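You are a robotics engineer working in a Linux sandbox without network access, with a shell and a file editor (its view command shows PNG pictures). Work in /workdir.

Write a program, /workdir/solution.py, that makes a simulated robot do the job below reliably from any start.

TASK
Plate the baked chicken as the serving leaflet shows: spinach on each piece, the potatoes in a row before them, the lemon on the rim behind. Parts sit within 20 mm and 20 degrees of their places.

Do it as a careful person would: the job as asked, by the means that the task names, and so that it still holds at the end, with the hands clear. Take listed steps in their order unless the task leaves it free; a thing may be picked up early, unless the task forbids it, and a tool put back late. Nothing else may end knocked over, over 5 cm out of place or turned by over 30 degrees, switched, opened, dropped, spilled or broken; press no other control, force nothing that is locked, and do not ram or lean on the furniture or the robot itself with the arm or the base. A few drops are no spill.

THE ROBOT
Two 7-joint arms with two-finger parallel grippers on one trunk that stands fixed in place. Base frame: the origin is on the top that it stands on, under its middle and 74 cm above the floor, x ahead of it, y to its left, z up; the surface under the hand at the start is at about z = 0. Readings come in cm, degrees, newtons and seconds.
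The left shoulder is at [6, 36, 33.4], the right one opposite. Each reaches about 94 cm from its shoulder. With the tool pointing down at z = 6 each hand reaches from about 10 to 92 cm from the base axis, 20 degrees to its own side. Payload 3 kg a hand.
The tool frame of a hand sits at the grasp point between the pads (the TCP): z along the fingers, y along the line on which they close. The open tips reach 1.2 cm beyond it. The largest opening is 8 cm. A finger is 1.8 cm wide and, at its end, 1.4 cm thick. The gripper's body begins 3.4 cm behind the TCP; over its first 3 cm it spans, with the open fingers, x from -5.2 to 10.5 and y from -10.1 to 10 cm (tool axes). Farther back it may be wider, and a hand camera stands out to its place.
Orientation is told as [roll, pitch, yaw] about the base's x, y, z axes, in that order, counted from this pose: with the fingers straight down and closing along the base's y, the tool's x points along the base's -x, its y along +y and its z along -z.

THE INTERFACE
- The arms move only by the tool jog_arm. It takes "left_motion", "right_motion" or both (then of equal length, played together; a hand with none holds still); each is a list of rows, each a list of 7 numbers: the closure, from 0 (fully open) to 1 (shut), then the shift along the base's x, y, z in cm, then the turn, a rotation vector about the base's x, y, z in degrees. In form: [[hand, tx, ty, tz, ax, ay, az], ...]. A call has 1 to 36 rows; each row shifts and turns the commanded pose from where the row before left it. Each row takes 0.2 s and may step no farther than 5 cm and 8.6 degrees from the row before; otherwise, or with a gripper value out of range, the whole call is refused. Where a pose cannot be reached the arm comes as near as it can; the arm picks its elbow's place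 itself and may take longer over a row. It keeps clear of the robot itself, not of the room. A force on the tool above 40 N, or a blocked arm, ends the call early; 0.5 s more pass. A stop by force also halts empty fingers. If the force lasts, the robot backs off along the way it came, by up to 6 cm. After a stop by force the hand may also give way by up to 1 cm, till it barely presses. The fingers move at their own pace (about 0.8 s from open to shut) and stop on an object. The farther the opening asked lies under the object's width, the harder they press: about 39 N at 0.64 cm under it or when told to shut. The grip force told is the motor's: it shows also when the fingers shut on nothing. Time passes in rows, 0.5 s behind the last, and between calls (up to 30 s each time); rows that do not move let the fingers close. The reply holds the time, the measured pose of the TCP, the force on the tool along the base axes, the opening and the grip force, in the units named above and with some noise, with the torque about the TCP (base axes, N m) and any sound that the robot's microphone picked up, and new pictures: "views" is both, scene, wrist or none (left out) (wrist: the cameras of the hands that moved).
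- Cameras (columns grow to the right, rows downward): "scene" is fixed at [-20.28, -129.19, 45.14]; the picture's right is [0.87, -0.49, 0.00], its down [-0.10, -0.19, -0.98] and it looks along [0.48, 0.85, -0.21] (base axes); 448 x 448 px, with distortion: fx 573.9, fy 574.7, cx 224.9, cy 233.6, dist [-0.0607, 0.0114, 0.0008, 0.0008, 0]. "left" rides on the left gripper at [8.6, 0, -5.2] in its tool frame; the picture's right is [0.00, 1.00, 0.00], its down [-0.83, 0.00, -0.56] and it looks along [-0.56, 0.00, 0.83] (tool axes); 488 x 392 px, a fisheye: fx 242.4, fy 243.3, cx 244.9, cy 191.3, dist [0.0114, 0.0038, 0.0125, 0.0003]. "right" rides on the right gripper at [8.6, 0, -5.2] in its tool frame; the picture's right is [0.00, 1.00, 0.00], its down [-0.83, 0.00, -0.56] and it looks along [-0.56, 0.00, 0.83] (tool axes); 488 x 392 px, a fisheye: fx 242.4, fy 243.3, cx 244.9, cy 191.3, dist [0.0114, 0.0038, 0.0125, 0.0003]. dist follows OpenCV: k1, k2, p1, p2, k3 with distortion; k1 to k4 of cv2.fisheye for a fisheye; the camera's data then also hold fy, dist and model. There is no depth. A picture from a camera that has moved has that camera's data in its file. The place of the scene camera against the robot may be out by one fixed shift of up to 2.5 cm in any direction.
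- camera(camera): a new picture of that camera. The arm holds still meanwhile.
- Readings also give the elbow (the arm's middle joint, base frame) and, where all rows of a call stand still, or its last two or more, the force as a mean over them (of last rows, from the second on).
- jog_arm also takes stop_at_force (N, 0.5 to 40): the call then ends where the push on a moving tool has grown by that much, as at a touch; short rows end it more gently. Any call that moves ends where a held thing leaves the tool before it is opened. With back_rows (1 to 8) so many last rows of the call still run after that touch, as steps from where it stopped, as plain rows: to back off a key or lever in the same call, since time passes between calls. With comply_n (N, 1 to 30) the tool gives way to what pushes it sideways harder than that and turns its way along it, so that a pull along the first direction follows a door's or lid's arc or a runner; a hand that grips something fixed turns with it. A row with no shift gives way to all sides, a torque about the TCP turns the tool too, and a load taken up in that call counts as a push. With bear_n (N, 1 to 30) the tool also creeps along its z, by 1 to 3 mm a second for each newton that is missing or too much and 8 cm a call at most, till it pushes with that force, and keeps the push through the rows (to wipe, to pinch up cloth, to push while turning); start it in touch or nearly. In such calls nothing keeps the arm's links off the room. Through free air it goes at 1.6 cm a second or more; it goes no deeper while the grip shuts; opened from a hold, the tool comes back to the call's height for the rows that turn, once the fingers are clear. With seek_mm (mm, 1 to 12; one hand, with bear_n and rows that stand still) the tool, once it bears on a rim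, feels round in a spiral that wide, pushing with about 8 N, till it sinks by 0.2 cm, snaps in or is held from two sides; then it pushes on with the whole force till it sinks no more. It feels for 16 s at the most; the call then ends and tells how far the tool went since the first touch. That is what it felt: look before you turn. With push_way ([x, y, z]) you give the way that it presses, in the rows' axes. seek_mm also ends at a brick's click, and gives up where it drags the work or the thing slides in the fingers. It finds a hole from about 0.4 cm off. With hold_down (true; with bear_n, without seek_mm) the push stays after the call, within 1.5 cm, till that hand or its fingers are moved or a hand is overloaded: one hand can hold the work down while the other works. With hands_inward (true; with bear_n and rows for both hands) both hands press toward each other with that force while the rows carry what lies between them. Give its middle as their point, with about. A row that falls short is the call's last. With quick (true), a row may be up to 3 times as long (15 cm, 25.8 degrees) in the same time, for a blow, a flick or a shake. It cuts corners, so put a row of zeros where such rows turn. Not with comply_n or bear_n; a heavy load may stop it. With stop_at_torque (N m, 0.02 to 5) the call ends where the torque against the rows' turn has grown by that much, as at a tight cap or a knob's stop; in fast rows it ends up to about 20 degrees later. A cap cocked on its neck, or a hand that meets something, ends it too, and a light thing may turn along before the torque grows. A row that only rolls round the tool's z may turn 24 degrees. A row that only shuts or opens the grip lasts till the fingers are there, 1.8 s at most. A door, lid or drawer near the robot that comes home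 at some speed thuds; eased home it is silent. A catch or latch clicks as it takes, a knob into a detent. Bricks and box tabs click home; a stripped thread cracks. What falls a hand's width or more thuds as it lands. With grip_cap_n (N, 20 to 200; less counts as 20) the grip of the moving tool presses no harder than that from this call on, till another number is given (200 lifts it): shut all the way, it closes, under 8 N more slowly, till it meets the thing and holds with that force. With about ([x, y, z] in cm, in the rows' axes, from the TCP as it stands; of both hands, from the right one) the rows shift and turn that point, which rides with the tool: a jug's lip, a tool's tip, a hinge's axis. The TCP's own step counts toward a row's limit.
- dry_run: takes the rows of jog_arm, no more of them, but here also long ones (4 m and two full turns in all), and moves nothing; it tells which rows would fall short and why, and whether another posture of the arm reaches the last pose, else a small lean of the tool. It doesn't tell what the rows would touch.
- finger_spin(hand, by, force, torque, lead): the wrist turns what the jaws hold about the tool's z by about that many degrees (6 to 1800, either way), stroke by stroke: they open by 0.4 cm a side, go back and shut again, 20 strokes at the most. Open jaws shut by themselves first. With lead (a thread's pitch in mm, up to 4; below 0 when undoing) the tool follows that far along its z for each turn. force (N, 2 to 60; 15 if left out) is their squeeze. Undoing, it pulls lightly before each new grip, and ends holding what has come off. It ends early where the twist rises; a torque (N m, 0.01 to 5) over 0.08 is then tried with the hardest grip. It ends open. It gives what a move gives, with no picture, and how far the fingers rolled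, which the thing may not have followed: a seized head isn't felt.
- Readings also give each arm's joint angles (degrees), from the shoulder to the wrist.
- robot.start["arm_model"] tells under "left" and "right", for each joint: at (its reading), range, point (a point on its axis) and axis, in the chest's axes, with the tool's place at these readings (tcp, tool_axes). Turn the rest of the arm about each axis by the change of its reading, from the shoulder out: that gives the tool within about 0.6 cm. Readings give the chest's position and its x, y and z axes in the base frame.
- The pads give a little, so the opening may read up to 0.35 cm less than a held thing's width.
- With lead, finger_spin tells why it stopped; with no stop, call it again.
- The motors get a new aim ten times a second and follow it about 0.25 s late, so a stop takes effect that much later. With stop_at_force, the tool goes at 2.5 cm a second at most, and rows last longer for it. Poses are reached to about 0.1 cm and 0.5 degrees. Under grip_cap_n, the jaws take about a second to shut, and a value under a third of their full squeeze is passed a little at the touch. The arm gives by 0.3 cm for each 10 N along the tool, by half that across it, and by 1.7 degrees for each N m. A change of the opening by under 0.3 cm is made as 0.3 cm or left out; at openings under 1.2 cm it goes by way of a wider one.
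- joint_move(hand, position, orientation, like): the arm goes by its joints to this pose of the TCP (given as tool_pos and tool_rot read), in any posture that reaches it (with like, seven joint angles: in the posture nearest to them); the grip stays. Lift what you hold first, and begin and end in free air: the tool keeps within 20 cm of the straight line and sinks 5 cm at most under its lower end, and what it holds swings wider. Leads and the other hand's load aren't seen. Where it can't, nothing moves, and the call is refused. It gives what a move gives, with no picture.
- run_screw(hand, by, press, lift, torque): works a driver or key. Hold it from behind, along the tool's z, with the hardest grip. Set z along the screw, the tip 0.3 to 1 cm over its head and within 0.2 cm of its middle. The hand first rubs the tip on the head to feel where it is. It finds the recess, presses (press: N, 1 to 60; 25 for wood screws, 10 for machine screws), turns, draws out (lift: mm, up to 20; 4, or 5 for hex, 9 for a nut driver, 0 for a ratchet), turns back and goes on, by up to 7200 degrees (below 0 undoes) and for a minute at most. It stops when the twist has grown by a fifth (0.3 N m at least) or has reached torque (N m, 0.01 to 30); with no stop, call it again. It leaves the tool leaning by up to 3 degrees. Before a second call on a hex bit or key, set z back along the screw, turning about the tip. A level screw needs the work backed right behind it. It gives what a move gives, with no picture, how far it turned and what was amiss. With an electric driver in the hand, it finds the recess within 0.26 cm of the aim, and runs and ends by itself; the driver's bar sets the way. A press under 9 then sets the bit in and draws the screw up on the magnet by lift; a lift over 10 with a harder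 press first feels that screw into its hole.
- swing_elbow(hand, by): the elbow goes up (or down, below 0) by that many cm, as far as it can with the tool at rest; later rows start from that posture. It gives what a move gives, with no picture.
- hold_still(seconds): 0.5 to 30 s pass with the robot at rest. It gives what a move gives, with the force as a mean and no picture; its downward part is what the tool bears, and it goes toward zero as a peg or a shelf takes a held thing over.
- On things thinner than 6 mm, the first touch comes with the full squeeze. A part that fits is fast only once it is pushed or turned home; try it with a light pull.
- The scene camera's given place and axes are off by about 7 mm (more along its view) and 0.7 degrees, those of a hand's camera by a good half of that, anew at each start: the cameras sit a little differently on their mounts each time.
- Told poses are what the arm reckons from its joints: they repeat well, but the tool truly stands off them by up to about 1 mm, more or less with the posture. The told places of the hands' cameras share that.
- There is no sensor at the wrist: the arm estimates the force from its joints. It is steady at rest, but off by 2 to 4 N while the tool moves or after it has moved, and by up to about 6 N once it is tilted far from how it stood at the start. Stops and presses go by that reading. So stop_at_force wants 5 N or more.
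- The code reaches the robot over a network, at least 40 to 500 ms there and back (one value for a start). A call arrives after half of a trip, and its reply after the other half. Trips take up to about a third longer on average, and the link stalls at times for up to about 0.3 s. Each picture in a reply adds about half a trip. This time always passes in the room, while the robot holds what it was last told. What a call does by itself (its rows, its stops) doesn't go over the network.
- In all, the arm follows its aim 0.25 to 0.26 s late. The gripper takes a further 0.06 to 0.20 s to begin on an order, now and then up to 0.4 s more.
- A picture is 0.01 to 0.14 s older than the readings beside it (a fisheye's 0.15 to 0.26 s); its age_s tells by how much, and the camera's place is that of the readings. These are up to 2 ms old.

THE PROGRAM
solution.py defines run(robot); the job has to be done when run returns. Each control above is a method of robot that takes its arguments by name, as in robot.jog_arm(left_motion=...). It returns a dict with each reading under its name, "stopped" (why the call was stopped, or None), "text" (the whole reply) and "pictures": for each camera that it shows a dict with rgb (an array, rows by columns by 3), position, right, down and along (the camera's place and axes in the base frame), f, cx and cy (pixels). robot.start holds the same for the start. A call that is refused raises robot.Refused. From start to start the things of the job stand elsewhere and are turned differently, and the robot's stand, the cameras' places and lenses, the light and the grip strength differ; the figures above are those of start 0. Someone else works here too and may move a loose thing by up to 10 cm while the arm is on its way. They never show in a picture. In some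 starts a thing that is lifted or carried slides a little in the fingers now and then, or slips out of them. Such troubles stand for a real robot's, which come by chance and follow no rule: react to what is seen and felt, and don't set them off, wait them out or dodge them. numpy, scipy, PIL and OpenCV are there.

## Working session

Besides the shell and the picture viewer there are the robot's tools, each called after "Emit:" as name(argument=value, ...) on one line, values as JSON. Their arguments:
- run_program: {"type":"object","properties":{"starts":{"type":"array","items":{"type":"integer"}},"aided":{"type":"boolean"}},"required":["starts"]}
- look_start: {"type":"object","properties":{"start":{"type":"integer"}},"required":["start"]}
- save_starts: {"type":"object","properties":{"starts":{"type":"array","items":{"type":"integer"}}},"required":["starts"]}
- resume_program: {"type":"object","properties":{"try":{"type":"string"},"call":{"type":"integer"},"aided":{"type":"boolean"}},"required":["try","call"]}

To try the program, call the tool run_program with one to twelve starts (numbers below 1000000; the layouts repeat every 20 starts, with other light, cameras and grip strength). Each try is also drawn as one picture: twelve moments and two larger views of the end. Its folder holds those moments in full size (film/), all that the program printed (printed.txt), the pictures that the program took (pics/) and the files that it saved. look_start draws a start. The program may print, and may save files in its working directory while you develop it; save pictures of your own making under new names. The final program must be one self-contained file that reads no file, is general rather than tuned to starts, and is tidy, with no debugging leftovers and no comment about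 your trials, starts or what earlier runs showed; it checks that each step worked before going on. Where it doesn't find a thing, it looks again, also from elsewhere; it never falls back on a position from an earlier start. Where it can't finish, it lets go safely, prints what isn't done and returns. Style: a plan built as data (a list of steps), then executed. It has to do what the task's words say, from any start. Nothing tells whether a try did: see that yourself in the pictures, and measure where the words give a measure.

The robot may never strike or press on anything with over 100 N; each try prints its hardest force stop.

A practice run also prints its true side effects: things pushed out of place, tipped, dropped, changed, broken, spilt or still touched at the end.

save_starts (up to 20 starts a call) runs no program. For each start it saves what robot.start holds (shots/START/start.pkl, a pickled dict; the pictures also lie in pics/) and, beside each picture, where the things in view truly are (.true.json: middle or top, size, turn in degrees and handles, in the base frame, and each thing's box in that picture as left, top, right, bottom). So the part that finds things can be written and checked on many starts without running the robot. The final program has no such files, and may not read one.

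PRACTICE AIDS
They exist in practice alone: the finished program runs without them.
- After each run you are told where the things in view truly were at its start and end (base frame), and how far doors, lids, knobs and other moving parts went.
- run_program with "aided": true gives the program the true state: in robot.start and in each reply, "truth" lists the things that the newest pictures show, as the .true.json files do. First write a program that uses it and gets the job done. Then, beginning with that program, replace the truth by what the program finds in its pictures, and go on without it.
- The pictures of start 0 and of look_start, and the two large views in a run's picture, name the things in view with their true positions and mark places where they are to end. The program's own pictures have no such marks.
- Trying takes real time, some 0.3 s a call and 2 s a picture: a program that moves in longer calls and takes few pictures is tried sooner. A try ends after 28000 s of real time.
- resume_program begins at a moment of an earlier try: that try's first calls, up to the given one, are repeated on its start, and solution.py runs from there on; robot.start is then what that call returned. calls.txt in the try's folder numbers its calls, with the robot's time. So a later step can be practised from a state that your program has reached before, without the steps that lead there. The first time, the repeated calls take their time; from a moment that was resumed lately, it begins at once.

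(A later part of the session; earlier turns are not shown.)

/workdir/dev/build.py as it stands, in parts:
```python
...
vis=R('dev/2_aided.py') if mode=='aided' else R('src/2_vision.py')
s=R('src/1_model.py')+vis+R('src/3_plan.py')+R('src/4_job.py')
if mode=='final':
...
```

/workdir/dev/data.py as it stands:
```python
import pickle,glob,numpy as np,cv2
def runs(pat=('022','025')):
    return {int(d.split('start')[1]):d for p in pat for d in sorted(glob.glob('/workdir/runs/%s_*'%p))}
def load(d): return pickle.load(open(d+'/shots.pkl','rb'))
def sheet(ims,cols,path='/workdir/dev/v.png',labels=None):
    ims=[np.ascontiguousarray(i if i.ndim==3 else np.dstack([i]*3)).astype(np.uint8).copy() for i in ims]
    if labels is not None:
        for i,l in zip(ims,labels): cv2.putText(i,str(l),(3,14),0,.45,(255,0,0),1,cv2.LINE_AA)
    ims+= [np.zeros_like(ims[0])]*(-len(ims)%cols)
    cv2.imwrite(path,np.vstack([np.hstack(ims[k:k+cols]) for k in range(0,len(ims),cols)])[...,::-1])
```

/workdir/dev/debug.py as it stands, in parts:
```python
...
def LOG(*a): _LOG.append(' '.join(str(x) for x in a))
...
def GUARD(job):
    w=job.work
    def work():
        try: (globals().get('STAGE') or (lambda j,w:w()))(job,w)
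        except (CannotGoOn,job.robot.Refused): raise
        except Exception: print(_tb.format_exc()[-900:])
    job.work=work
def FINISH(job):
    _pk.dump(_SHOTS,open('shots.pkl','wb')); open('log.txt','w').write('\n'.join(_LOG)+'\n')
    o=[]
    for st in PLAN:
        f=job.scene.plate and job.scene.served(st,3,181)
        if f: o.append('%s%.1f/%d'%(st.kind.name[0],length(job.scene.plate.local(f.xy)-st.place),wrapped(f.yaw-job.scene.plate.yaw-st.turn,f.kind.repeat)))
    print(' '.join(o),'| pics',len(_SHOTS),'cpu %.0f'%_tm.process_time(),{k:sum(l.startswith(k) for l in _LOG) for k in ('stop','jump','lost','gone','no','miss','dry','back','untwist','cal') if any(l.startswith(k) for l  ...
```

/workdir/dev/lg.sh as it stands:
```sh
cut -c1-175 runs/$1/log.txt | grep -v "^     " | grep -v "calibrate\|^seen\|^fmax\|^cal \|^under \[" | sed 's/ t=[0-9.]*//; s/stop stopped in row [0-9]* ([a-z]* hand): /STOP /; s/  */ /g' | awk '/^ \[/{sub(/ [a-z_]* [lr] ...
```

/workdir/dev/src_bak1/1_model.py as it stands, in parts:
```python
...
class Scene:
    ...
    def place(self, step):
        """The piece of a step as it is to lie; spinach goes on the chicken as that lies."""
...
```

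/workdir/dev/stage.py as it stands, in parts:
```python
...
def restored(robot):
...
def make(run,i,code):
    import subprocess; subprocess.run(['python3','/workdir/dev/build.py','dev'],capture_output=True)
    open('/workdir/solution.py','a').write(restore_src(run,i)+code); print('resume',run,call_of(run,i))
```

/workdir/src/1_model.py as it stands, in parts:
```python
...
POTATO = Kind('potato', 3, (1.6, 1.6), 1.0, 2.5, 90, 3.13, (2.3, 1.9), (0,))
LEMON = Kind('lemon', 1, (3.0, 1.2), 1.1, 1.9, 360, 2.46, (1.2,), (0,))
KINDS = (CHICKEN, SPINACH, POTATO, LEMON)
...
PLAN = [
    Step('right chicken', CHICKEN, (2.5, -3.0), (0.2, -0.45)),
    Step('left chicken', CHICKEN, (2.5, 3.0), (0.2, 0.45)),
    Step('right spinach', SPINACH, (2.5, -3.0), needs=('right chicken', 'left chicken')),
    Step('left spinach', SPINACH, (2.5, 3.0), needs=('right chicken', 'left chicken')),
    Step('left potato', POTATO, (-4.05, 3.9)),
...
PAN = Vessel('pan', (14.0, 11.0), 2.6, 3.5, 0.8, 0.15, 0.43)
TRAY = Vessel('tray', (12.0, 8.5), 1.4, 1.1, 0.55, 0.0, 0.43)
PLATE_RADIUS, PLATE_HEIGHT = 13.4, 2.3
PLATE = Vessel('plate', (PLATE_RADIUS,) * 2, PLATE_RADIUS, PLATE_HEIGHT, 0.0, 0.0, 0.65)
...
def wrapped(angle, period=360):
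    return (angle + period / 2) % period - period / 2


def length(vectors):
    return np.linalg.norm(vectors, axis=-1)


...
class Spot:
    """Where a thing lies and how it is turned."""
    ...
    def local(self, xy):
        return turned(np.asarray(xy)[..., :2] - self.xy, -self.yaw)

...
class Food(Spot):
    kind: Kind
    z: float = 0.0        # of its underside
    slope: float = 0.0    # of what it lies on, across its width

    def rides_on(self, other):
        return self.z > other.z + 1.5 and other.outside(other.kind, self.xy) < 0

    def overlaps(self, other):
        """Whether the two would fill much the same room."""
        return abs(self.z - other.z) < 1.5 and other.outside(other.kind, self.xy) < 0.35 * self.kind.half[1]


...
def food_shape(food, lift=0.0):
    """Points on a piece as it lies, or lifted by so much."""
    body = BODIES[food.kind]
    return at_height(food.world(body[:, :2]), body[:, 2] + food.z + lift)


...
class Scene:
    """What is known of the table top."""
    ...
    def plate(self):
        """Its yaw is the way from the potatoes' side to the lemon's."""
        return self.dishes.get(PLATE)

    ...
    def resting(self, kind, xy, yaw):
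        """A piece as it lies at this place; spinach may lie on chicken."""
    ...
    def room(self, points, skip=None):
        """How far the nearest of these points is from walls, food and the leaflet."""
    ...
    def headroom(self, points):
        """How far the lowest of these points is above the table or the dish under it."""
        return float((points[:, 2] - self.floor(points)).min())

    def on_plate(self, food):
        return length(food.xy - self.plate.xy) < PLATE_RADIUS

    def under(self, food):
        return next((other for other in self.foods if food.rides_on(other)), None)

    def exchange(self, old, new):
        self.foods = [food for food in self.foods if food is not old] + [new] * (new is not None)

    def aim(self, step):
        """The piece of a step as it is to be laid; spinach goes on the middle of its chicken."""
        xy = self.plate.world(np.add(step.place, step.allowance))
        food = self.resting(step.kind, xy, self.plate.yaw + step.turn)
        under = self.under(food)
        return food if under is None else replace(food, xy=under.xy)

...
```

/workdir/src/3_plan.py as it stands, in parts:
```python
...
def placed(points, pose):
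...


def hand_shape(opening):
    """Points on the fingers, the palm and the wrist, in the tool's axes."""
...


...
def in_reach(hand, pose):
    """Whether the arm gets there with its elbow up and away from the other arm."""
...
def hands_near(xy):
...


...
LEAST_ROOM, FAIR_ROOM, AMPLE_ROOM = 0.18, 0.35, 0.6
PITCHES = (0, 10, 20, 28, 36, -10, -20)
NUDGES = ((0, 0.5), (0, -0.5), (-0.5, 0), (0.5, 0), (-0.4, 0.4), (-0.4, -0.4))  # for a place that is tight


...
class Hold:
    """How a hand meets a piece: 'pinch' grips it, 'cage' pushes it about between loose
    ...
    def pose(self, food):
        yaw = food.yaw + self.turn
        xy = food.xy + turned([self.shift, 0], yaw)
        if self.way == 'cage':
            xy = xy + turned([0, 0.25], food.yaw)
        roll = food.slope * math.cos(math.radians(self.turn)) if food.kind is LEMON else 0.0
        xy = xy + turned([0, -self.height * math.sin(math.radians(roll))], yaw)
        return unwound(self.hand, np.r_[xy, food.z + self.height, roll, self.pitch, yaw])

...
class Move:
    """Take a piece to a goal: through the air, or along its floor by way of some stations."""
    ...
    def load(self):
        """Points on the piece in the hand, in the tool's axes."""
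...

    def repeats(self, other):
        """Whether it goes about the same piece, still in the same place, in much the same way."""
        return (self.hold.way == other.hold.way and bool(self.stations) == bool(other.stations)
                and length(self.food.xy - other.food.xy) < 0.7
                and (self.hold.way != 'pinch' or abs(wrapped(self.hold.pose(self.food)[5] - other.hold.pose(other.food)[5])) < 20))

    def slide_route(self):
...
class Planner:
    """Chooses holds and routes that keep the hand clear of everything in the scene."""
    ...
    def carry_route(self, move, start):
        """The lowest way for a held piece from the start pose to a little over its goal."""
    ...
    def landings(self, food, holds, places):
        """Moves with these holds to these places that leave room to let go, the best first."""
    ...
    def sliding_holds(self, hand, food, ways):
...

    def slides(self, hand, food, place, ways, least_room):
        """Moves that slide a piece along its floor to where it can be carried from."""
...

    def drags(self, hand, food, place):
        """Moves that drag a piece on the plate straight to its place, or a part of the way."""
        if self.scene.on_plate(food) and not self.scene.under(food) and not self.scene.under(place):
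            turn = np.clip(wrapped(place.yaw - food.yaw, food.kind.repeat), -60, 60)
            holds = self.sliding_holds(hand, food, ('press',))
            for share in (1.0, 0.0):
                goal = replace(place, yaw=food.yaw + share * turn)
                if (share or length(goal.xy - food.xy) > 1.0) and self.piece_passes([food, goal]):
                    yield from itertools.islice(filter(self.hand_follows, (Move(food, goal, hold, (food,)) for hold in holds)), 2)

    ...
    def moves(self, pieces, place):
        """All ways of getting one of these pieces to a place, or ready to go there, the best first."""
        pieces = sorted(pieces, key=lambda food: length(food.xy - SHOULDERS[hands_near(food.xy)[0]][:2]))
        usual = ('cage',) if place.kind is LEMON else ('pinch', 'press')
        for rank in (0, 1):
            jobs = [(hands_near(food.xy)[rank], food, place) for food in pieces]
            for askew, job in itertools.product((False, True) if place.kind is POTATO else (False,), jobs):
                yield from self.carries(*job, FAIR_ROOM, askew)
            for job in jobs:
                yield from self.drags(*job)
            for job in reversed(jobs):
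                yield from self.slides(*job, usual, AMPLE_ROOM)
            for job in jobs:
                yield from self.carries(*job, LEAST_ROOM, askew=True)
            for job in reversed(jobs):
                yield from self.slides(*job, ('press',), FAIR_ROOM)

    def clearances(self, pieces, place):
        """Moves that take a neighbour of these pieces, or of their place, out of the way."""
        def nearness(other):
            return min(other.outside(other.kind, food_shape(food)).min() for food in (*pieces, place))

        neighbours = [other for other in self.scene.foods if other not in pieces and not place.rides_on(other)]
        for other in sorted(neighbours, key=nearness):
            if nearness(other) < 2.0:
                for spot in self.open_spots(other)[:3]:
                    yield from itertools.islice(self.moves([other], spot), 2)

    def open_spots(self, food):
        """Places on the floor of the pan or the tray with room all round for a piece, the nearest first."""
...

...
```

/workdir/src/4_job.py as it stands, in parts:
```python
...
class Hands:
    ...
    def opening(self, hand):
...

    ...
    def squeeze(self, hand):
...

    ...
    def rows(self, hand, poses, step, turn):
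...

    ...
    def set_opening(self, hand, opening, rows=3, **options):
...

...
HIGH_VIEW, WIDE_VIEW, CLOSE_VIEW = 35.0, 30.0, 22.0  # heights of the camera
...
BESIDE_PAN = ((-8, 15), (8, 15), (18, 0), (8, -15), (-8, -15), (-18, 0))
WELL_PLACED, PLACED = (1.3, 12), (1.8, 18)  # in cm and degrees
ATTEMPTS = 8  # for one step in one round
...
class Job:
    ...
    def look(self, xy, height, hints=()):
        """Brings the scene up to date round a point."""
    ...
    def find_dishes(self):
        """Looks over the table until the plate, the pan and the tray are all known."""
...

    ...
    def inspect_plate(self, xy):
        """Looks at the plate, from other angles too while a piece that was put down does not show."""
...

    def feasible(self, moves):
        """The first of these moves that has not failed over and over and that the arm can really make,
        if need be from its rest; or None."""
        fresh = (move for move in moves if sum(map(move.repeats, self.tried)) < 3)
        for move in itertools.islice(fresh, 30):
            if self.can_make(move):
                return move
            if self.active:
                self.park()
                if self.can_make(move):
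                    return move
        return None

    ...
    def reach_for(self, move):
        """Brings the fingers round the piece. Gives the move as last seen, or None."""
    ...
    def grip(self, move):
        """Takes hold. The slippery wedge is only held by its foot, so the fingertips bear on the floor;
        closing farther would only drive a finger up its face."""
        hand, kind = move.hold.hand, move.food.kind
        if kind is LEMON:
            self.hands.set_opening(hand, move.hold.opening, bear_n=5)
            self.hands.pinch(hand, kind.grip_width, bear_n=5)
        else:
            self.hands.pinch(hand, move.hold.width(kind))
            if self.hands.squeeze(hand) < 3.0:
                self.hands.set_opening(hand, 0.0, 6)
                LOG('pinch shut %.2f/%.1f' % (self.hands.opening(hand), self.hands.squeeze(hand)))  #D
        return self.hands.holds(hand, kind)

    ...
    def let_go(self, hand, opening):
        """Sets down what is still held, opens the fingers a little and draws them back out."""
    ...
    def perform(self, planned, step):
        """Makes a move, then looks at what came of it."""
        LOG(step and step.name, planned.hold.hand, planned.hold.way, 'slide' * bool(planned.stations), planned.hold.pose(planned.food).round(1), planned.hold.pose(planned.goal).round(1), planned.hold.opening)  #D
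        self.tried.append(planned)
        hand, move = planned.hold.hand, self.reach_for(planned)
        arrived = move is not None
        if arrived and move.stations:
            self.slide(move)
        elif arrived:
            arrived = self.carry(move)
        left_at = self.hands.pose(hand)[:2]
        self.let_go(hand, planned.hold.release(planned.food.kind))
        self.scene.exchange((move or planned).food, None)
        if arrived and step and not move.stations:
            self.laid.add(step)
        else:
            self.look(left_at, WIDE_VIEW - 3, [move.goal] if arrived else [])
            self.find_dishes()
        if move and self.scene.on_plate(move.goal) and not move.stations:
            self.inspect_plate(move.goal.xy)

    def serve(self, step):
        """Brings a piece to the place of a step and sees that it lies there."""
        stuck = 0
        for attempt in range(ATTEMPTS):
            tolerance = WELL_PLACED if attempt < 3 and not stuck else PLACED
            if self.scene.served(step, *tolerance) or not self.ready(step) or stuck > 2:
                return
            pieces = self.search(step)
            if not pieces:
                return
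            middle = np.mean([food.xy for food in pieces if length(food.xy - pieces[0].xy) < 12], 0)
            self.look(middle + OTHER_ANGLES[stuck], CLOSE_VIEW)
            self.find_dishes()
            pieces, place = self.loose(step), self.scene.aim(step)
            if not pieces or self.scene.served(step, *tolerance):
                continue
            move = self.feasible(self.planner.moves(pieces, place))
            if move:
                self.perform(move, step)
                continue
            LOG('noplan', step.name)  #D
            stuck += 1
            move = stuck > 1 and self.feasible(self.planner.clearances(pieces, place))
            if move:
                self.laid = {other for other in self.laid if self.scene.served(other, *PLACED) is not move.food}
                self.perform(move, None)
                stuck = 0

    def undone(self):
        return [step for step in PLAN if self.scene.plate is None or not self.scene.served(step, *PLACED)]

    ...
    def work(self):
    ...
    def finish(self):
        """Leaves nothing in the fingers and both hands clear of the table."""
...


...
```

```bash
cd /workdir && f() { bash dev/lg.sh 053_start$1 | sed 's/ | pinch [0-9.]* / p/; s/ | put [0-9./]*//; s/the force on the tool //; s/\[[^]]*e+0[^]]*\]*//' | cut -c1-190; }; echo 91; f 91 | tail -8; grep -c . runs/053_start91/log.txt; python3 - <<'E'
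import pickle
S=pickle.load(open('/workdir/runs/053_start91/shots.pkl','rb')); last=None
for i,s in enumerate(S):
    p=s['dishes'].get('plate'); v=p and (round(p[0][0]),round(p[0][1]),round(p[1]))
    if v!=last: print(i,s['tag'],v,s['pose'].round(0)); last=v
E
for s in 92 97 99; do echo $s; f $s | grep -B1 "STOP\|slide\|lost\|gone\|shut" | grep -v "^--"; done
```

```text
91
left potato right pinch [ 28.1 -29.1 2.7 0. 20. 20. ] [ 31.6 -4.7 3.2 0. 20. 180. ] 4.1000000000000005 [31] p2.92/8.7 [32] [33] [34]
right potato right pinch [ 31.9 -36.6 2.7 0. 20. 40. ] [ 31.7 -12.5 3.2 0. 20. 0. ] 4.6 [35] p2.92/9.9 [36] [37] [38]
middle potato right pinch [ 36.3 -28.5 2.7 0. 0. 75. ] [30.4 -8.6 2.9 0. 0. 90. ] 4.6 [39] p2.92/10.2 [40] [41] [42]
lemon right pinch [ 43.2 -31.3 1.6 -0. 0. -18. ] [46. -8.6 3.2 -6.4 0. 90. ] 3.8 [43]
STOP changed by as muc [ 43.3 -31.4 1.7 0. -0.1 -15.2] p2.23/10.1
STOP the held thing left the tool; the comm [ 45.2 -13.7 6.1 -4.9 0.1 67.1] | lost 1.98 0.0 [44] [45] [46]
lemon right press slide [ 44.9 -15.6 5.2 -3.2 0. 0. ] [46.1 -8.4 5.1 -3.2 0. 30. ] 0.0 [47] | press z -0.10 [-2.6, 1.5, 5.4] [48] [49] [50] [51]
lemon right press slide [46.3 -9.5 5.1 0. 0. 3. ] [45.5 -7. 5.1 0. 0. 18. ] 0.0 [52] | press z -0.06 [1.3, -0.9, 3.9] [53] [54]
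125
1 find_leaflet (36, -9, 0) [54. -8. 25.  0. 20. -0.]
49 find_dishes None [40. 28. 25.  0. 20.  0.]
51 serve (36, -10, 18) [ 53. -10.  14.   0.  20.   0.]
92
left chicken left pinch [32.2 32.1 2.6 0. 10. 7. ] [37.1 9.7 3.1 0. 10. -0. ] 6.0 [19] p4.39/8.7 [20] [21] [22]
right spinach left pinch [ 43.6 29.1 2. 0. 0. -90. ] [ 37.1 2.7 5.2 0. 0. -90. ] 5.0 [23] p3.09/0.0 | pinch shut 0.00/0.1 [24] [25] [26]
right spinach left pinch [46.2 36.3 2. 0. 0. -0. ] [37.1 2.7 5.2 0. 0. -0. ] 5.0 [27] p3.33/10.2 [28] [29] [30] [31] [32] [33] [34] [35]
left spinach left pinch slide [45.8 49. 1.6 0. 0. 90. ] [45.8 51. 1.6 0. 0. 90. ] 5.0 [36] | gone [37] [38]
left spinach left pinch slide [45.8 48.9 1.6 0. 0. 90. ] [45.8 50.9 1.6 0. 0. 90. ] 5.0 [39] p3.33/8.4 [40] [41]
middle potato right pinch [ 39. -13.3 2.7 0. 0. 80. ] [29. 6.4 2.9 0. 0. 90. ] 4.6 [55] p2.94/8.4 [56] [57] [58]
lemon right cage slide [ 44.4 -24. 2.8 -0. 0. -54. ] [ 44.3 -22.1 2.8 -0. 0. -14. ] 3.8 [59] [60] [61]
lemon right pinch [ 44.6 -22.2 1.6 -0. 0. -20. ] [44.6 6.4 3.5 -6.4 0. 90. ] 3.8 [62]
STOP changed by as muc [ 44.6 -22. 1.6 0. -0.1 -19.8] p2.26/6.9
STOP the held thing left the tool; the comm [44.4 -2. 5.7 -4.4 0.1 57.6] | lost 1.98 0.0 [63] [64] [65] [66] [67] [68]
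lemon right press slide [ 44.5 -4.1 3.1 -0. 10. 123. ] [ 47.2 -5.4 3.1 -0. 10. 123. ] 0.0 [69] | press z -0.02 [0.2, -0.2, 2.8] [70] [71]
lemon right cage slide [ 47.1 -5.4 2.4 0. 20. 216. ] [ 48.6 -6.6 2.4 0. 20. 176. ] 3.8 [72] [73] [74]
lemon right pinch [48.4 -6.3 1.2 -0. 0. 11. ] [44.6 6.4 3.5 -6.4 0. 90. ] 3.8 [75]
STOP changed by as muc [48.4 -6.2 1.2 0. -0.1 11.2] p2.24/7.8 [76] [77] [78]
97
lemon right pinch [ 39.4 -28.2 1.6 -0. 0. 33. ] [38.2 -2.9 3.2 -6.4 0. 81. ] 3.8 [44]
STOP changed by as muc [ 39.3 -28.2 1.7 -0.4 0. 30.2] p2.03/0.1 [45] [46] [47]
lemon right cage slide [ 33.7 -28.3 2.5 -0. 10. 33. ] [ 35.1 -29.5 2.5 -0. 10. -7. ] 3.8 [48] [49] [50]
lemon right cage slide [ 34.7 -29.6 2.5 -0. 10. -1. ] [ 35.4 -31.5 2.5 -0. 10. -1. ] 3.8 [51] [52] [53]
lemon right cage slide [ 34.9 -31.4 2.5 -0. 10. -10. ] [ 35.9 -29.7 2.5 -0. 10. -10. ] 3.8 [54] [55] [56]
lemon right pinch [ 35.4 -29.6 1.6 -0. 0. -10. ] [38.2 -2.9 3.2 -6.4 0. 81. ] 3.8 [57]
STOP changed by as muc [ 35.6 -29.6 1.7 0.1 -0.4 -10. ] p2.15/7.0 [58]
STOP changed by as muc [38.2 -2.9 3.4 -6.6 0. 80.9] [59] [60]
99
right chicken left pinch [32.3 17.7 2.6 0. 0. -2. ] [ 37.5 -10.7 2.8 0. 0. -9. ] 6.0 [15] p4.35/9.9 [16] [17] [18]
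left chicken left press slide [31. 28.7 4.2 0. 10. -8. ] [32.1 25.9 4.2 0. 10. -8. ] 0.0 [19]
STOP changed by as much [31. 29. 4.4 -0.2 9.8 -5.1] | press z -0.01 [-1.7, -2.1, 9.6] [20] [21]
left chicken left pinch [31.3 25.8 2.6 0. 10. -8. ] [ 38.7 -3.8 2.8 0. 10. -189. ] 6.0 [22] p4.38/9.0 [23] [24] [25]
right spinach left pinch [45.3 27. 2. 0. 0. 45. ] [ 37.1 -10.9 5.2 0. 0. 36. ] 5.0 [26] p3.07/0.0 | pinch shut 0.00/17.5 [27] [28] [29]
right spinach left pinch [ 40.2 28.2 2. 0. 0. -75. ] [ 37.4 -10.7 5.2 0. 0. -84. ] 5.0 [30] p3.33/8.9 [31] [32] [33]
left spinach left press slide [47.7 13.9 3.3 0. 0. -0. ] [46.2 16.5 3.3 0. 0. 0. ] 0.0 [34] | press z -0.06 [-1.1, -2.1, 3.8] [35] [36]
middle potato right pinch [ 37.2 -30.1 2.7 0. 0. 85. ] [30.2 -6.1 2.9 0. 0. 81. ] 4.6 [49] p2.96/12.2 [50] [51] [52]
middle potato right press slide [ 30.3 -6. 4.4 0. 0. -24. ] [30.2 -6.1 4.4 0. 0. -9. ] 0.0 [53]
STOP passed its limit [ 30.2 -6. 4.4 -0.4 0.1 -19. ] | press z 0.04 [-1.4, -1.5, 0.9] [54] [55]
lemon right cage slide [ 44.6 -27.9 2.8 0. 0. 45. ] [ 44.2 -29.8 2.8 0. 0. 5. ] 3.8 [56] [57] [58]
lemon right pinch [ 44.6 -30.1 1.6 -0. 0. 191. ] [45.6 -8.5 3.2 -6.4 0. 81. ] 3.8 [59]
STOP changed by as muc 
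STOP the held thing left the tool; the comma  p2.30/0.0 [60] [61] [62]
lemon right pinch [ 44.5 -30.4 1.6 -0. 0. 195. ] [45.6 -8.5 3.2 -6.4 0. 81. ] 3.8 [63]
STOP changed by as muc [ 44.7 -30.3 1.6 0. 0. 191.8] p2.21/8.2 [64] [65] [66]
```

```bash
cd /workdir && cat > dev/why.py <<'E'
exec(open('/workdir/dev/h.py').read())
def scene_at(run,i):
    s=pickle.load(open('/workdir/runs/%s/shots.pkl'%run,'rb'))[i]
    sc=Scene(); sc.dishes={d:Spot(*s['dishes'][d.name]) for d in (PLATE,PAN,TRAY)}; sc.leaflet=Spot(*s['leaflet']); K={k.name:k for k in KINDS}
    for k,xy,yaw in sorted(s['foods'],key=lambda q:q[0]): sc.foods.append(sc.resting(K[k],xy,yaw))
    return sc
E
python3 - <<'E'
exec(open('/workdir/dev/why.py').read())
for run,i in (('053_start91',47),('053_start91',52),('053_start92',69)):
    sc=scene_at(run,i); P=Planner(sc); f=[f for f in sc.foods if f.kind is LEMON][0]
    print(run,sc.plate.local(f.xy),length(f.xy-sc.plate.xy).round(1),round(f.yaw),'z %.2f sl %.1f'%(f.z,f.slope),'lift',[round(sc.room(food_shape(f,l),f),2) for l in (1,2,3)])
    for turn in (0,180):
        for op in (3.8,3.3,2.9):
            h=Hold('right','pinch',turn,0,0,1.2); p=h.pose(f); pts=placed(hand_shape(op),p)
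            print('  ',turn,op,in_reach('right',p),'head %.2f room %.2f'%(sc.headroom(pts),sc.room(pts,f)),pts[np.argmin([sc.room(q[None],f) for q in pts])],end='')
        print()
E
grep -n "\[5[45] " runs/053_start101/log.txt | cut -c1-60; bash dev/lg.sh 053_start101 | grep -A3 "^lemon right pinch" | cut -c1-150
```

```text
053_start91 [ 9.16 -7.22] 11.7 240 z 2.13 sl 6.4 lift [1.96, 2.14, 2.7]
   0 3.8 False head 0.01 room -0.67 [ 42.39 -13.31   2.66]   0 3.3 False head 0.00 room -0.43 [ 42.61 -13.43   2.68]   0 2.9 False head 0.01 room -0.23 [ 42.78 -13.53   2.71]
   180 3.8 True head 0.01 room -0.67 [ 42.39 -13.31   2.66]   180 3.3 True head 0.00 room -0.43 [ 42.61 -13.43   2.68]   180 2.9 True head 0.01 room -0.23 [ 42.78 -13.53   2.71]
053_start91 [10.37 -2.65] 10.7 273 z 2.02 sl 6.4 lift [1.14, 1.37, 2.1]
   0 3.8 False head 0.03 room -0.81 [ 42.95 -10.58   2.55]   0 3.3 False head 0.03 room -0.65 [ 43.19 -10.57   2.57]   0 2.9 False head 0.03 room -0.48 [ 43.39 -10.56   2.6 ]
   180 3.8 True head 0.03 room -0.81 [ 42.95 -10.58   2.55]   180 3.3 True head 0.03 room -0.65 [ 43.19 -10.57   2.57]   180 2.9 True head 0.03 room -0.48 [ 43.39 -10.56   2.6 ]
053_start92 [ 10.17 -10.46] 14.6 213 z 0.00 sl 0.0 lift [0.06, 0.15, 0.83]
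   0 3.8 True head -2.25 room -0.40 [37.16  3.2   4.6 ]   0 3.3 True head -2.28 room -0.40 [37.16  3.2   4.6 ]   0 2.9 True head -2.30 room -0.40 [37.16  3.2   4.6 ]
   180 3.8 True head -2.25 room -0.40 [37.62  2.49  4.6 ]   180 3.3 True head -2.28 room -0.40 [37.62  2.49  4.6 ]   180 2.9 True head -2.30 room -0.40 [37.62  2.49  4.6 ]
126:  [54 inspect_plate r t=523.3] [37, 15, -6, 122, 13, 61,
128:  [55 inspect_plate r t=527.0] [37, 11, -5, 128, 14, 59,
lemon right pinch [ 43.7 -29.1 1.6 -0. 0. 129. ] [46.4 -6.7 3.5 -6.4 0. 96. ] 3.8 [52]
STOP the force on the tool changed by as muc [ 43.9 -29.4 1.6 0. 0.3 125.7]
STOP the force on the tool passed its limit [ 4.390e+01 -2.950e+01 1.600e+00 -1.000e-01 1.000e-01 1.257e+02] | pinch 2.06 2.22/7.4 [53] | put 2.24/7.7
untwist [14.9, -46.8, -25.3, 130.2, -18.4, 93.4, -4.2]
```

```bash
cd /workdir && python3 - <<'E'
def rep(a,b):
    global s
    assert s.count(a)==1,(s.count(a),a); s=s.replace(a,b)
p='src/3_plan.py'; s=open(p).read()
rep('''    def drags(self, hand, food, place):
        """Moves that drag a piece on the plate straight to its place, or a part of the way."""
        if self.scene.on_plate(food) and not self.scene.under(food) and not self.scene.under(place):
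''','''    def drags(self, hand, food, place, farthest):
        """Moves that drag a piece on the plate straight to its place. A long drag may turn the plate."""
        if (self.scene.on_plate(food) and length(place.xy - food.xy) < farthest
                and not self.scene.under(food) and not self.scene.under(place)):
''')
rep("yield from self.drags(*job)","yield from self.drags(*job, 3.5)")
rep('''                yield from self.slides(*job, ('press',), FAIR_ROOM)
''','''                yield from self.slides(*job, ('press',), FAIR_ROOM)
            for job in jobs:
                yield from self.drags(*job, PLATE_RADIUS)
''')
open(p,'w').write(s)
p='src/4_job.py'; s=open(p).read()
rep("(1.3, 12), (1.8, 18)","(1.3, 16), (1.8, 18)")
open(p,'w').write(s)
E
python3 - <<'E'
exec(open('/workdir/dev/why.py').read())
sc=scene_at('053_start91',47); P=Planner(sc); f=[f for f in sc.foods if f.kind is LEMON][0]; t=time.time()
for m in itertools.islice(P.moves([f],sc.aim(PLAN[-1])),4): print(m.hold.way,bool(m.stations),sc.plate.local(m.food.xy),sc.plate.local(m.goal.xy),round(time.time()-t,1))
E
cat > dev/exp_bear.py <<'E'
import sys; sys.path.insert(0,'/workdir/dev')
from stage import make
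make('053_start101',51,'''
def run(robot):
    job=restored(robot); H=job.hands; sc=job.scene; h='right'
    f=[f for f in sc.foods if f.kind is LEMON][0]
    m=job.feasible(job.planner.moves([f],sc.aim(PLAN[-1])))
    def rd(t=''):
        r=H.readings; print(t,'t%.1f z%.2f'%(r['time'],H.pose(h)[2]),r[h+'_contact_force'],'%.2f/%.1f'%(H.opening(h),H.squeeze(h)),(r['stopped'] or '')[:90])
    for k in range(2):
        m2=job.reach_for(m); rd('reach'); print([round(q) for q in H.readings[h+'_joint angles']])
        for w in (m.hold.opening,2.71,2.06):
            H.set_opening(h,w,bear_n=5); rd()
            if H.readings['stopped']: print(H.readings['text'][:500])
        job.let_go(h,3.3)
''')
E
python3 dev/exp_bear.py
```

```text
press True [ 9.16 -7.22] [10.4  0. ] 0.5
press True [ 9.16 -7.22] [10.4  0. ] 0.5
press True [ 9.16 -7.22] [10.4  0. ] 1.1
press True [ 9.16 -7.22] [10.4  0. ] 1.1
resume 053_start101 267
```

Emit:
resume_program(try="053_start101", call=267)

```text
start 101: the program ran to its end; ended at 529 s after 25 calls; force stops 0; side effects: none; picture: runs/054_start101/film.png
truly, at the start (base frame, cm): flowered serving plate middle [36.2, -7.7, 1.1], turned -83.0 degrees; baked chicken piece middle [32.3, 25.7, 1.7], turned -7.0 degrees; creamed spinach clump middle [47.3, 29.4, 1.3], turned -31.0 degrees; baked chicken piece middle [32.9, 15.0, 1.7], turned 178.0 degrees; creamed spinach clump middle [46.0, 19.9, 1.3], turned -62.0 degrees; roast potato middle [30.3, -29.5, 1.7], turned -90.0 degrees; roast potato middle [32.8, -36.5, 1.7], turned -50.0 degrees; roast potato middle [37.3, -30.0, 1.7], turned -10.0 degrees; lemon wedge middle [44.9, -27.8, 1.3], turned -49.0 degrees; serving leaflet middle [62.3, -7.0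, 13.3], turned -90.0 degrees; small foil-lined pan middle [37.3, 21.5, 1.8], turned -90.0 degrees; steel tray middle [37.3, -33.0, 0.6], turned -90.0 degrees
truly, at the end (base frame, cm): flowered serving plate middle [36.2, -7.7, 1.1], turned -83.0 degrees; baked chicken piece middle [39.2, -10.8, 2.0], turned 8.0 degrees; creamed spinach clump middle [38.4, -3.8, 4.2], turned -24.0 degrees; baked chicken piece middle [38.5, -4.0, 2.0], turned 7.0 degrees; creamed spinach clump middle [39.1, -10.9, 4.2], turned -56.0 degrees; roast potato middle [31.9, -4.4, 1.9], turned 101.0 degrees; roast potato middle [32.8, -11.9, 1.9], turned -79.0 degrees; roast potato middle [31.0, -8.0, 1.9], turned -3.0 degrees; lemon wedge middle [43.8, -29.2, 1.3], turned -56.0 degrees; steel tray middle [37.0, -33.2, 0.6], turned -90.0 degrees; serving leaflet middle [62.3, -7.0, 13.3], turned -90.0 degrees
reach t497.9 z1.63 [2.1, -1.4, 4.0] 3.71/0.0 
[1, 21, 5, 155, -21, 5, -100]
 t499.3 z1.63 [1.9, -1.8, 4.6] 3.71/0.1 
 t500.9 z1.63 [1.5, -1.4, 5.5] 2.72/0.7 
 t502.9 z1.63 [-0.3, -1.2, 6.6] 2.24/8.0 
reach t518.0 z1.64 [0.2, -1.0, 0.2] 3.82/0.1 stopped in row 9 (right hand): the force on the tool changed by as much as was asked; the 
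[0, 21, 5, 154, -22, 5, -97]
 t519.5 z1.63 [-1.8, -1.6, 6.3] 3.78/0.0 
 t521.2 z1.63 [0.7, 0.5, 3.7] 2.70/0.2 
 t523.0 z1.63 [-1.4, -1.6, 7.5] 2.24/8.9
```

```bash
cd /workdir && python3 - <<'E'
import glob,re
n={};rows=[]
for d in sorted(glob.glob('runs/*/log.txt')):
    r=int(d[5:8])
    if r not in(28,29,32,40,50,51,53): continue
    kind=None
    for l in open(d):
        m=re.match(r'^(.*?) (left|right) (pinch|press|cage) +(slide )?\[(.*?)\] \[(.*?)\]',l)
        if m: kind=m[1].split()[-1]; a,b=[list(map(float,m[k].split())) for k in (5,6)]; last=None; sl=m[4]
        if l.startswith('pinch') and not sl: last=l.split()[-2 if r<50 else -1]; n[kind]=n.get(kind,0)+1
        if l.startswith('stop') and 'left the tool' in l: pos=l[l.index('['):].strip()
        if l.startswith('lost'): rows.append((kind,d[5:-8],last,a[:2],b[:2],round(b[5]-a[5]),pos))
print(n)
for q in sorted(rows): print(*q)
E
```

```text
{'chicken': 104, 'spinach': 107, 'potato': 144, 'lemon': 55}
chicken 029_start64 4.39/7.7 [33.3, 21.8] [34.4, 1.1] -7 [33.2 21.7  4.3  0.   0.1  2.6]
chicken 029_start64 4.39/9.2 [30.8, 28.1] [34.4, 1.1] -8 [35.  18.  10.6  0.  10.   1. ]
chicken 040_start79 4.41/6.3 [31.4, 26.1] [38.7, -3.8] -179 [34.2 19.8  9.   0.2 10.  -7. ]
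lemon 032_start63 2.26/7.6 [37.0, -30.8] [38.2, -5.8] -25 [36.8 25.4  6.6 -0.3  0.4 -0.2]
lemon 032_start68 2.32/4.1 [41.4, -30.3] [44.5, -1.0] 170 [ 41.8 -25.9   5.3  -0.9  -0.2 -55.7]
lemon 032_start69 2.10/4.5 [38.3, -28.6] [41.0, -8.4] -35 [ 3.83e+01 -2.88e+01  3.30e+00 -1.00e-01  3.00e-01  1.23e+02]
lemon 040_start78 2.24/6.4 [43.6, -23.3] [46.6, 3.2] 52 [ 43.6 -23.4   2.7   0.   -0.1  42.1]
lemon 051_start84 2.23/5.6 [37.2, -23.0] [41.7, -2.5] -100 [ 37.4 -23.    3.1   0.6   0.  189.2]
lemon 053_start91 2.23/10.1 [43.2, -31.3] [46.0, -8.6] 108 [ 45.2 -13.7   6.1  -4.9   0.1  67.1]
lemon 053_start92 2.26/6.9 [44.6, -22.2] [44.6, 6.4] 110 [44.4 -2.   5.7 -4.4  0.1 57.6]
lemon 053_start95 2.20/10.7 [37.4, -26.9] [40.6, -1.6] 178 [ 37.5 -26.8   2.5   0.    0.  -83.9]
potato 040_start76 2.32/20.8 [37.0, -32.0] [29.9, -8.5] 6 [ 37.  -32.2   2.8  -0.1   0.3  85.1]
potato 051_start88 2.93/9.6 [36.3, -26.0] [28.9, -0.5] -6 [ 32.6 -14.4   7.2  -0.1   0.5  95.1]
potato 053_start90 2.94/11.7 [24.8, -21.9] [24.4, 7.7] 87 [ 25.9 -13.6   6.8   0.2  28.2  95.4]
spinach 032_start63 3.34/8.4 [36.8, 25.4] [31.2, -9.6] 5 [36.8 25.4  6.6 -0.3  0.4 -0.2]
```

```bash
cd /workdir && cp -r src dev/src_before_tip && python3 - <<'E'
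def rep(a,b):
    global s
    assert s.count(a)==1,(s.count(a),a); s=s.replace(a,b)
p='src/1_model.py'; s=open(p).read()
rep("""    slope: float = 0.0    # of what it lies on, across its width
""","""    slope: float = 0.0    # of what it lies on, across its width
    tilt: float = 0.0     # about the line of the grip, for a piece that is to be tipped over
""")
rep('''    def exchange(self, old, new):
''','''    def nearest(self, kind, xy):
        pieces = [food for food in self.foods if food.kind is kind]
        return min(pieces, key=lambda food: length(food.xy - xy), default=None)

    def exchange(self, old, new):
''')
open(p,'w').write(s)
p='src/3_plan.py'; s=open(p).read()
rep("roll, self.pitch, yaw])","roll, self.pitch + food.tilt, yaw])")
rep("PITCHES = (0, 10, 20, 28, 36, -10, -20)\n","PITCHES = (0, 10, 20, 28, 36, -10, -20)\nTIPS = (56, -56)  # enough for a potato on its side to fall flat\n")
rep('''        return (self.hold.way == other.hold.way and bool(self.stations) == bool(other.stations)
                and length(self.food.xy - other.food.xy) < 0.7
                and (self.hold.way != 'pinch' or abs(wrapped(self.hold.pose(self.food)[5] - other.hold.pose(other.food)[5])) < 20))
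''','''        apart = self.food.yaw + self.hold.turn - other.food.yaw - other.hold.turn
        return (self.hold.way == other.hold.way and bool(self.stations) == bool(other.stations)
                and length(self.food.xy - other.food.xy) < 0.7
                and (self.hold.way != 'pinch' or abs(wrapped(apart, 180)) < 30))
''')
rep('''                for spot in self.open_spots(other)[:3]:
                    yield from itertools.islice(self.moves([other], spot), 2)
''','''                yield from self.removals(other)

    def removals(self, food):
        """Moves that take a piece to an open place."""
        for spot in self.open_spots(food)[:3]:
            yield from itertools.islice(self.moves([food], spot), 2)

    def tippings(self, food):
        """Moves that take a potato to an open place and tip it over there."""
        hand = hands_near(food.xy)[0]
        for spot, pitch in itertools.product(self.open_spots(food)[:3], PITCHES):
            places = [replace(spot, tilt=tilt) for tilt in TIPS]
            for move in self.landings(food, self.holds(hand, food, 'pinch', pitch), places):
                if self.carry_route(move, move.hold.pose(food)):
                    yield move
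''')
open(p,'w').write(s)
p='src/4_job.py'; s=open(p).read()
rep('''    def feasible(self, moves):
        """The first of these moves that has not failed over and over and that the arm can really make,
        if need be from its rest; or None."""
        fresh = (move for move in moves if sum(map(move.repeats, self.tried)) < 3)
''','''    def feasible(self, moves, tries=3):
        """The first of these moves that has not yet failed so many tries and that the arm can really make,
        if need be from its rest; or None."""
        fresh = (move for move in moves if sum(map(move.repeats, self.tried)) < tries)
''')
rep("            if self.hands.squeeze(hand) < 3.0:\n","            if self.hands.squeeze(hand) < 3.0 and not move.goal.tilt:\n")
rep('''        """Makes a move, then looks at what came of it."""
''','''        """Makes a move, then looks at what came of it. Gives the place where the hand left the piece."""
''')
rep('''        left_at = self.hands.pose(hand)[:2]
''','''        left_at = self.hands.pose(hand)[:2]
        fell = self.in_hand is not None and not self.hands.holds(hand, planned.food.kind)
''')
rep('''            self.inspect_plate(move.goal.xy)

''','''            self.inspect_plate(move.goal.xy)
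        if fell and step and step.kind is POTATO:
            self.lay_flat(left_at)
        return left_at

    def stands_high(self, potato):
        """Feels for the top of a potato with the shut fingertips."""
        hand = hands_near(potato.xy)[0]
        holds = self.planner.sliding_holds(hand, potato, ('press',))
        move = self.feasible(Move(potato, potato, hold, (potato,)) for hold in holds)
        move = move and self.reach_for(move)
        high = move and self.hands.pose(hand)[2] > move.hold.pose(move.food)[2] + 0.35
        LOG('felt', move and self.hands.pose(hand)[2] - move.hold.pose(move.food)[2])  #D
        self.let_go(hand, 0.0)
        return high

    def lay_flat(self, xy):
        """Tips back a potato that has fallen near this point, if it has come to lie on its side.
        Only one of the two ways of gripping it then finds its full width, and that is the one to use."""
        for _ in range(ATTEMPTS):
            self.look(xy, CLOSE_VIEW)
            self.find_dishes()
            potato = self.scene.nearest(POTATO, xy)
            if potato is None or not self.stands_high(potato):
                return
            potato = self.scene.nearest(POTATO, xy)
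            move = self.feasible(self.planner.tippings(potato), 1) or self.feasible(self.planner.removals(potato))
            if move is None:
                return
            xy = self.perform(move, None)

''')
open(p,'w').write(s)
E
python3 - <<'E'
import sys; sys.path.insert(0,'/workdir/dev')
from stage import make
make('051_start88',51,'''
def run(robot):
    job=restored(robot); job.survey=lambda:None; job.begin=lambda:job.lay_flat(np.array([32.6,-14.4])); GUARD(job)
    job.work(); job.finish(); print([s.name for s in job.undone()]); FINISH(job)
''')
E
```

```text
resume 051_start88 261
```

Emit:
resume_program(try="051_start88", call=261)

```text
start 88: the program ran to its end; ended at 647 s after 188 calls; force stops 2, the hardest at 40 N; side effects: none; picture: runs/055_start88/film.png
truly, at the start (base frame, cm): flowered serving plate middle [34.2, -0.6, 1.1], turned -91.0 degrees; baked chicken piece middle [32.3, 30.7, 1.7], turned -7.0 degrees; creamed spinach clump middle [43.5, 30.5, 1.3], turned -90.0 degrees; baked chicken piece middle [32.3, 22.3, 1.7], turned 7.0 degrees; creamed spinach clump middle [47.9, 19.6, 1.3], turned 112.0 degrees; roast potato middle [30.5, -24.2, 1.7], turned -90.0 degrees; roast potato middle [31.2, -31.4, 1.7], turned 133.0 degrees; roast potato middle [36.3, -26.0, 1.7], turned 12.0 degrees; lemon wedge middle [41.3, -30.2, 1.3], turned 98.0 degrees; serving leaflet middle [63.1, -0.3, 13.3], turned -89.0 degrees; steel tray middle [37.5, -27.7, 0.6], turned -90.0 degrees; small foil-lined pan middle [37.3, 26.5, 1.8], turned -90.0 degrees
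truly, at the end (base frame, cm): flowered serving plate middle [34.2, -0.6, 1.1], turned -91.0 degrees; baked chicken piece middle [36.8, 2.9, 2.0], turned -1.0 degrees; creamed spinach clump middle [36.6, -4.2, 4.2], turned -92.0 degrees; baked chicken piece middle [36.9, -4.1, 2.0], turned 1.0 degrees; creamed spinach clump middle [36.8, 2.7, 4.2], turned 113.0 degrees; roast potato middle [30.3, -4.4, 1.9], turned -95.0 degrees; roast potato middle [30.9, 3.0, 1.9], turned -97.0 degrees; roast potato middle [29.3, -0.5, 1.9], turned 83.0 degrees; lemon wedge middle [44.6, -0.8, 2.9], turned -91.0 degrees
[]
c0.5/3 c0.6/0 s0.6/0 s0.5/0 p0.6/-10 p0.2/0 p0.5/0 l0.4/-3 | pics 31 cpu 18 {'stop': 6, 'lost': 1, 'untwist': 1}
```

```bash
cd /workdir && bash dev/lg.sh 055_start88 | cut -c1-170 | head -30
```

```text
 [0] [1]
STOP the force on the tool changed by as muc [ 32.2 -17.5 4.4 0.1 -0.2 55.1]
felt 0.6899999999999995
None right pinch [ 32.1 -17.5 2.3 0. 20. 85. ] [ 32.5 -24.6 2.7 0. 20. 85. ] 4.1000000000000005 [2] | pinch 2.88 3.08/9.5 [3] | put 3.08/9.4 [4] [5] [6]
STOP the force on the tool changed by as muc [ 32.7 -24.8 4.8 0.3 10.2 -35. ]
felt 0.6699999999999999
None right pinch [ 32.6 -24.8 2.7 0. 36. 55. ] [ 32.5 -24.6 2.7 0. -20. 145. ] 4.6 [7] | pinch 2.73 2.96/9.5 [8] | put 2.96/9.9
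untwist [-138.7, 59.0, 143.3, 128.0, -31.7, 102.8, 12.4] [9] [10] [11]
STOP the force on the tool passed its limit [ 32.6 -24.4 4.3 0. 9.8 -45.3]
felt 0.15000000000000036 [12]
middle potato right pinch [ 32.5 -24.3 2.7 0. 10. 50. ] [28.9 -0.5 3.2 0. 10. 89. ] 4.6 [13] | pinch 2.73 2.93/9.8 [14] | put 2.93/10.0 [15] [16]
lemon right pinch [ 41.3 -30.1 1.6 -0. 0. -81. ] [44.5 -0.8 3.2 -6.4 0. 89. ] 3.8 [17]
STOP the force on the tool passed its limit [ 41.3 -30.1 1.6 -0.1 0. -80.8] | pinch 2.06 2.28/8.5
STOP the held thing left the tool; the comm [ 42.5 -17.2 5.4 -2.8 0.2 -5.7] | lost 1.98 0.1 [18] [19] [20]
lemon right press slide [ 43. -17.5 3.1 -0. 0. -3. ] [ 43.1 -15.5 3.1 -0. 0. -3. ] 0.0 [21] | press z -0.07 [-0.7, 2.0, 4.1] [22] [23]
lemon right cage slide [ 43. -16. 2.4 -0. 0. -3. ] [ 44.7 -15. 2.4 -0. 0. -43. ] 2.9 [24] [25] [26]
lemon right pinch [ 44.6 -14.6 1.2 -0. 0. -28. ] [44.5 -0.8 3.2 -6.4 0. 89. ] 3.8 [27]
STOP the force on the tool changed by as muc [ 44.5 -14.7 1.2 -0.1 0.1 -28.3] | pinch 2.06 2.24/9.3 [28] | put 2.20/8.1 [29] [30]
```

```bash
cd /workdir && python3 dev/build.py final && wc -l solution.py && grep -n '#D\|debug\|FEAT\|ALL\b' solution.py; python3 -m pyflakes solution.py 2>&1 | head; awk 'length>120' solution.py | wc -l; cat dev/build.py
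```

```text
python3.13: No module named pyflakes
8
import sys,re
mode=sys.argv[1]
R=lambda p:open('/workdir/'+p).read()
vis=R('dev/2_aided.py') if mode=='aided' else R('src/2_vision.py')
s=R('src/1_model.py')+vis+R('src/3_plan.py')+R('src/4_job.py')
if mode=='final':
    s=''.join(l for l in s.splitlines(True) if not l.rstrip().endswith('#D'))
else: s+=R('dev/debug.py')
open('/workdir/solution.py','w').write(s); compile(s,'solution.py','exec'); print(len(s.splitlines()),'lines')Traceback (most recent call last):
  File "/workdir/dev/build.py", line 9, in <module>
    open('/workdir/solution.py','w').write(s); compile(s,'solution.py','exec'); print(len(s.splitlines()),'lines')
                                               ~~~~~~~^^^^^^^^^^^^^^^^^^^^^^^^
  File "solution.py", line 1380
    if goal is not None or self.hover(replace(move, goal=move.food)):
    ^^
IndentationError: expected an indented block after 'if' statement on line 1379
```

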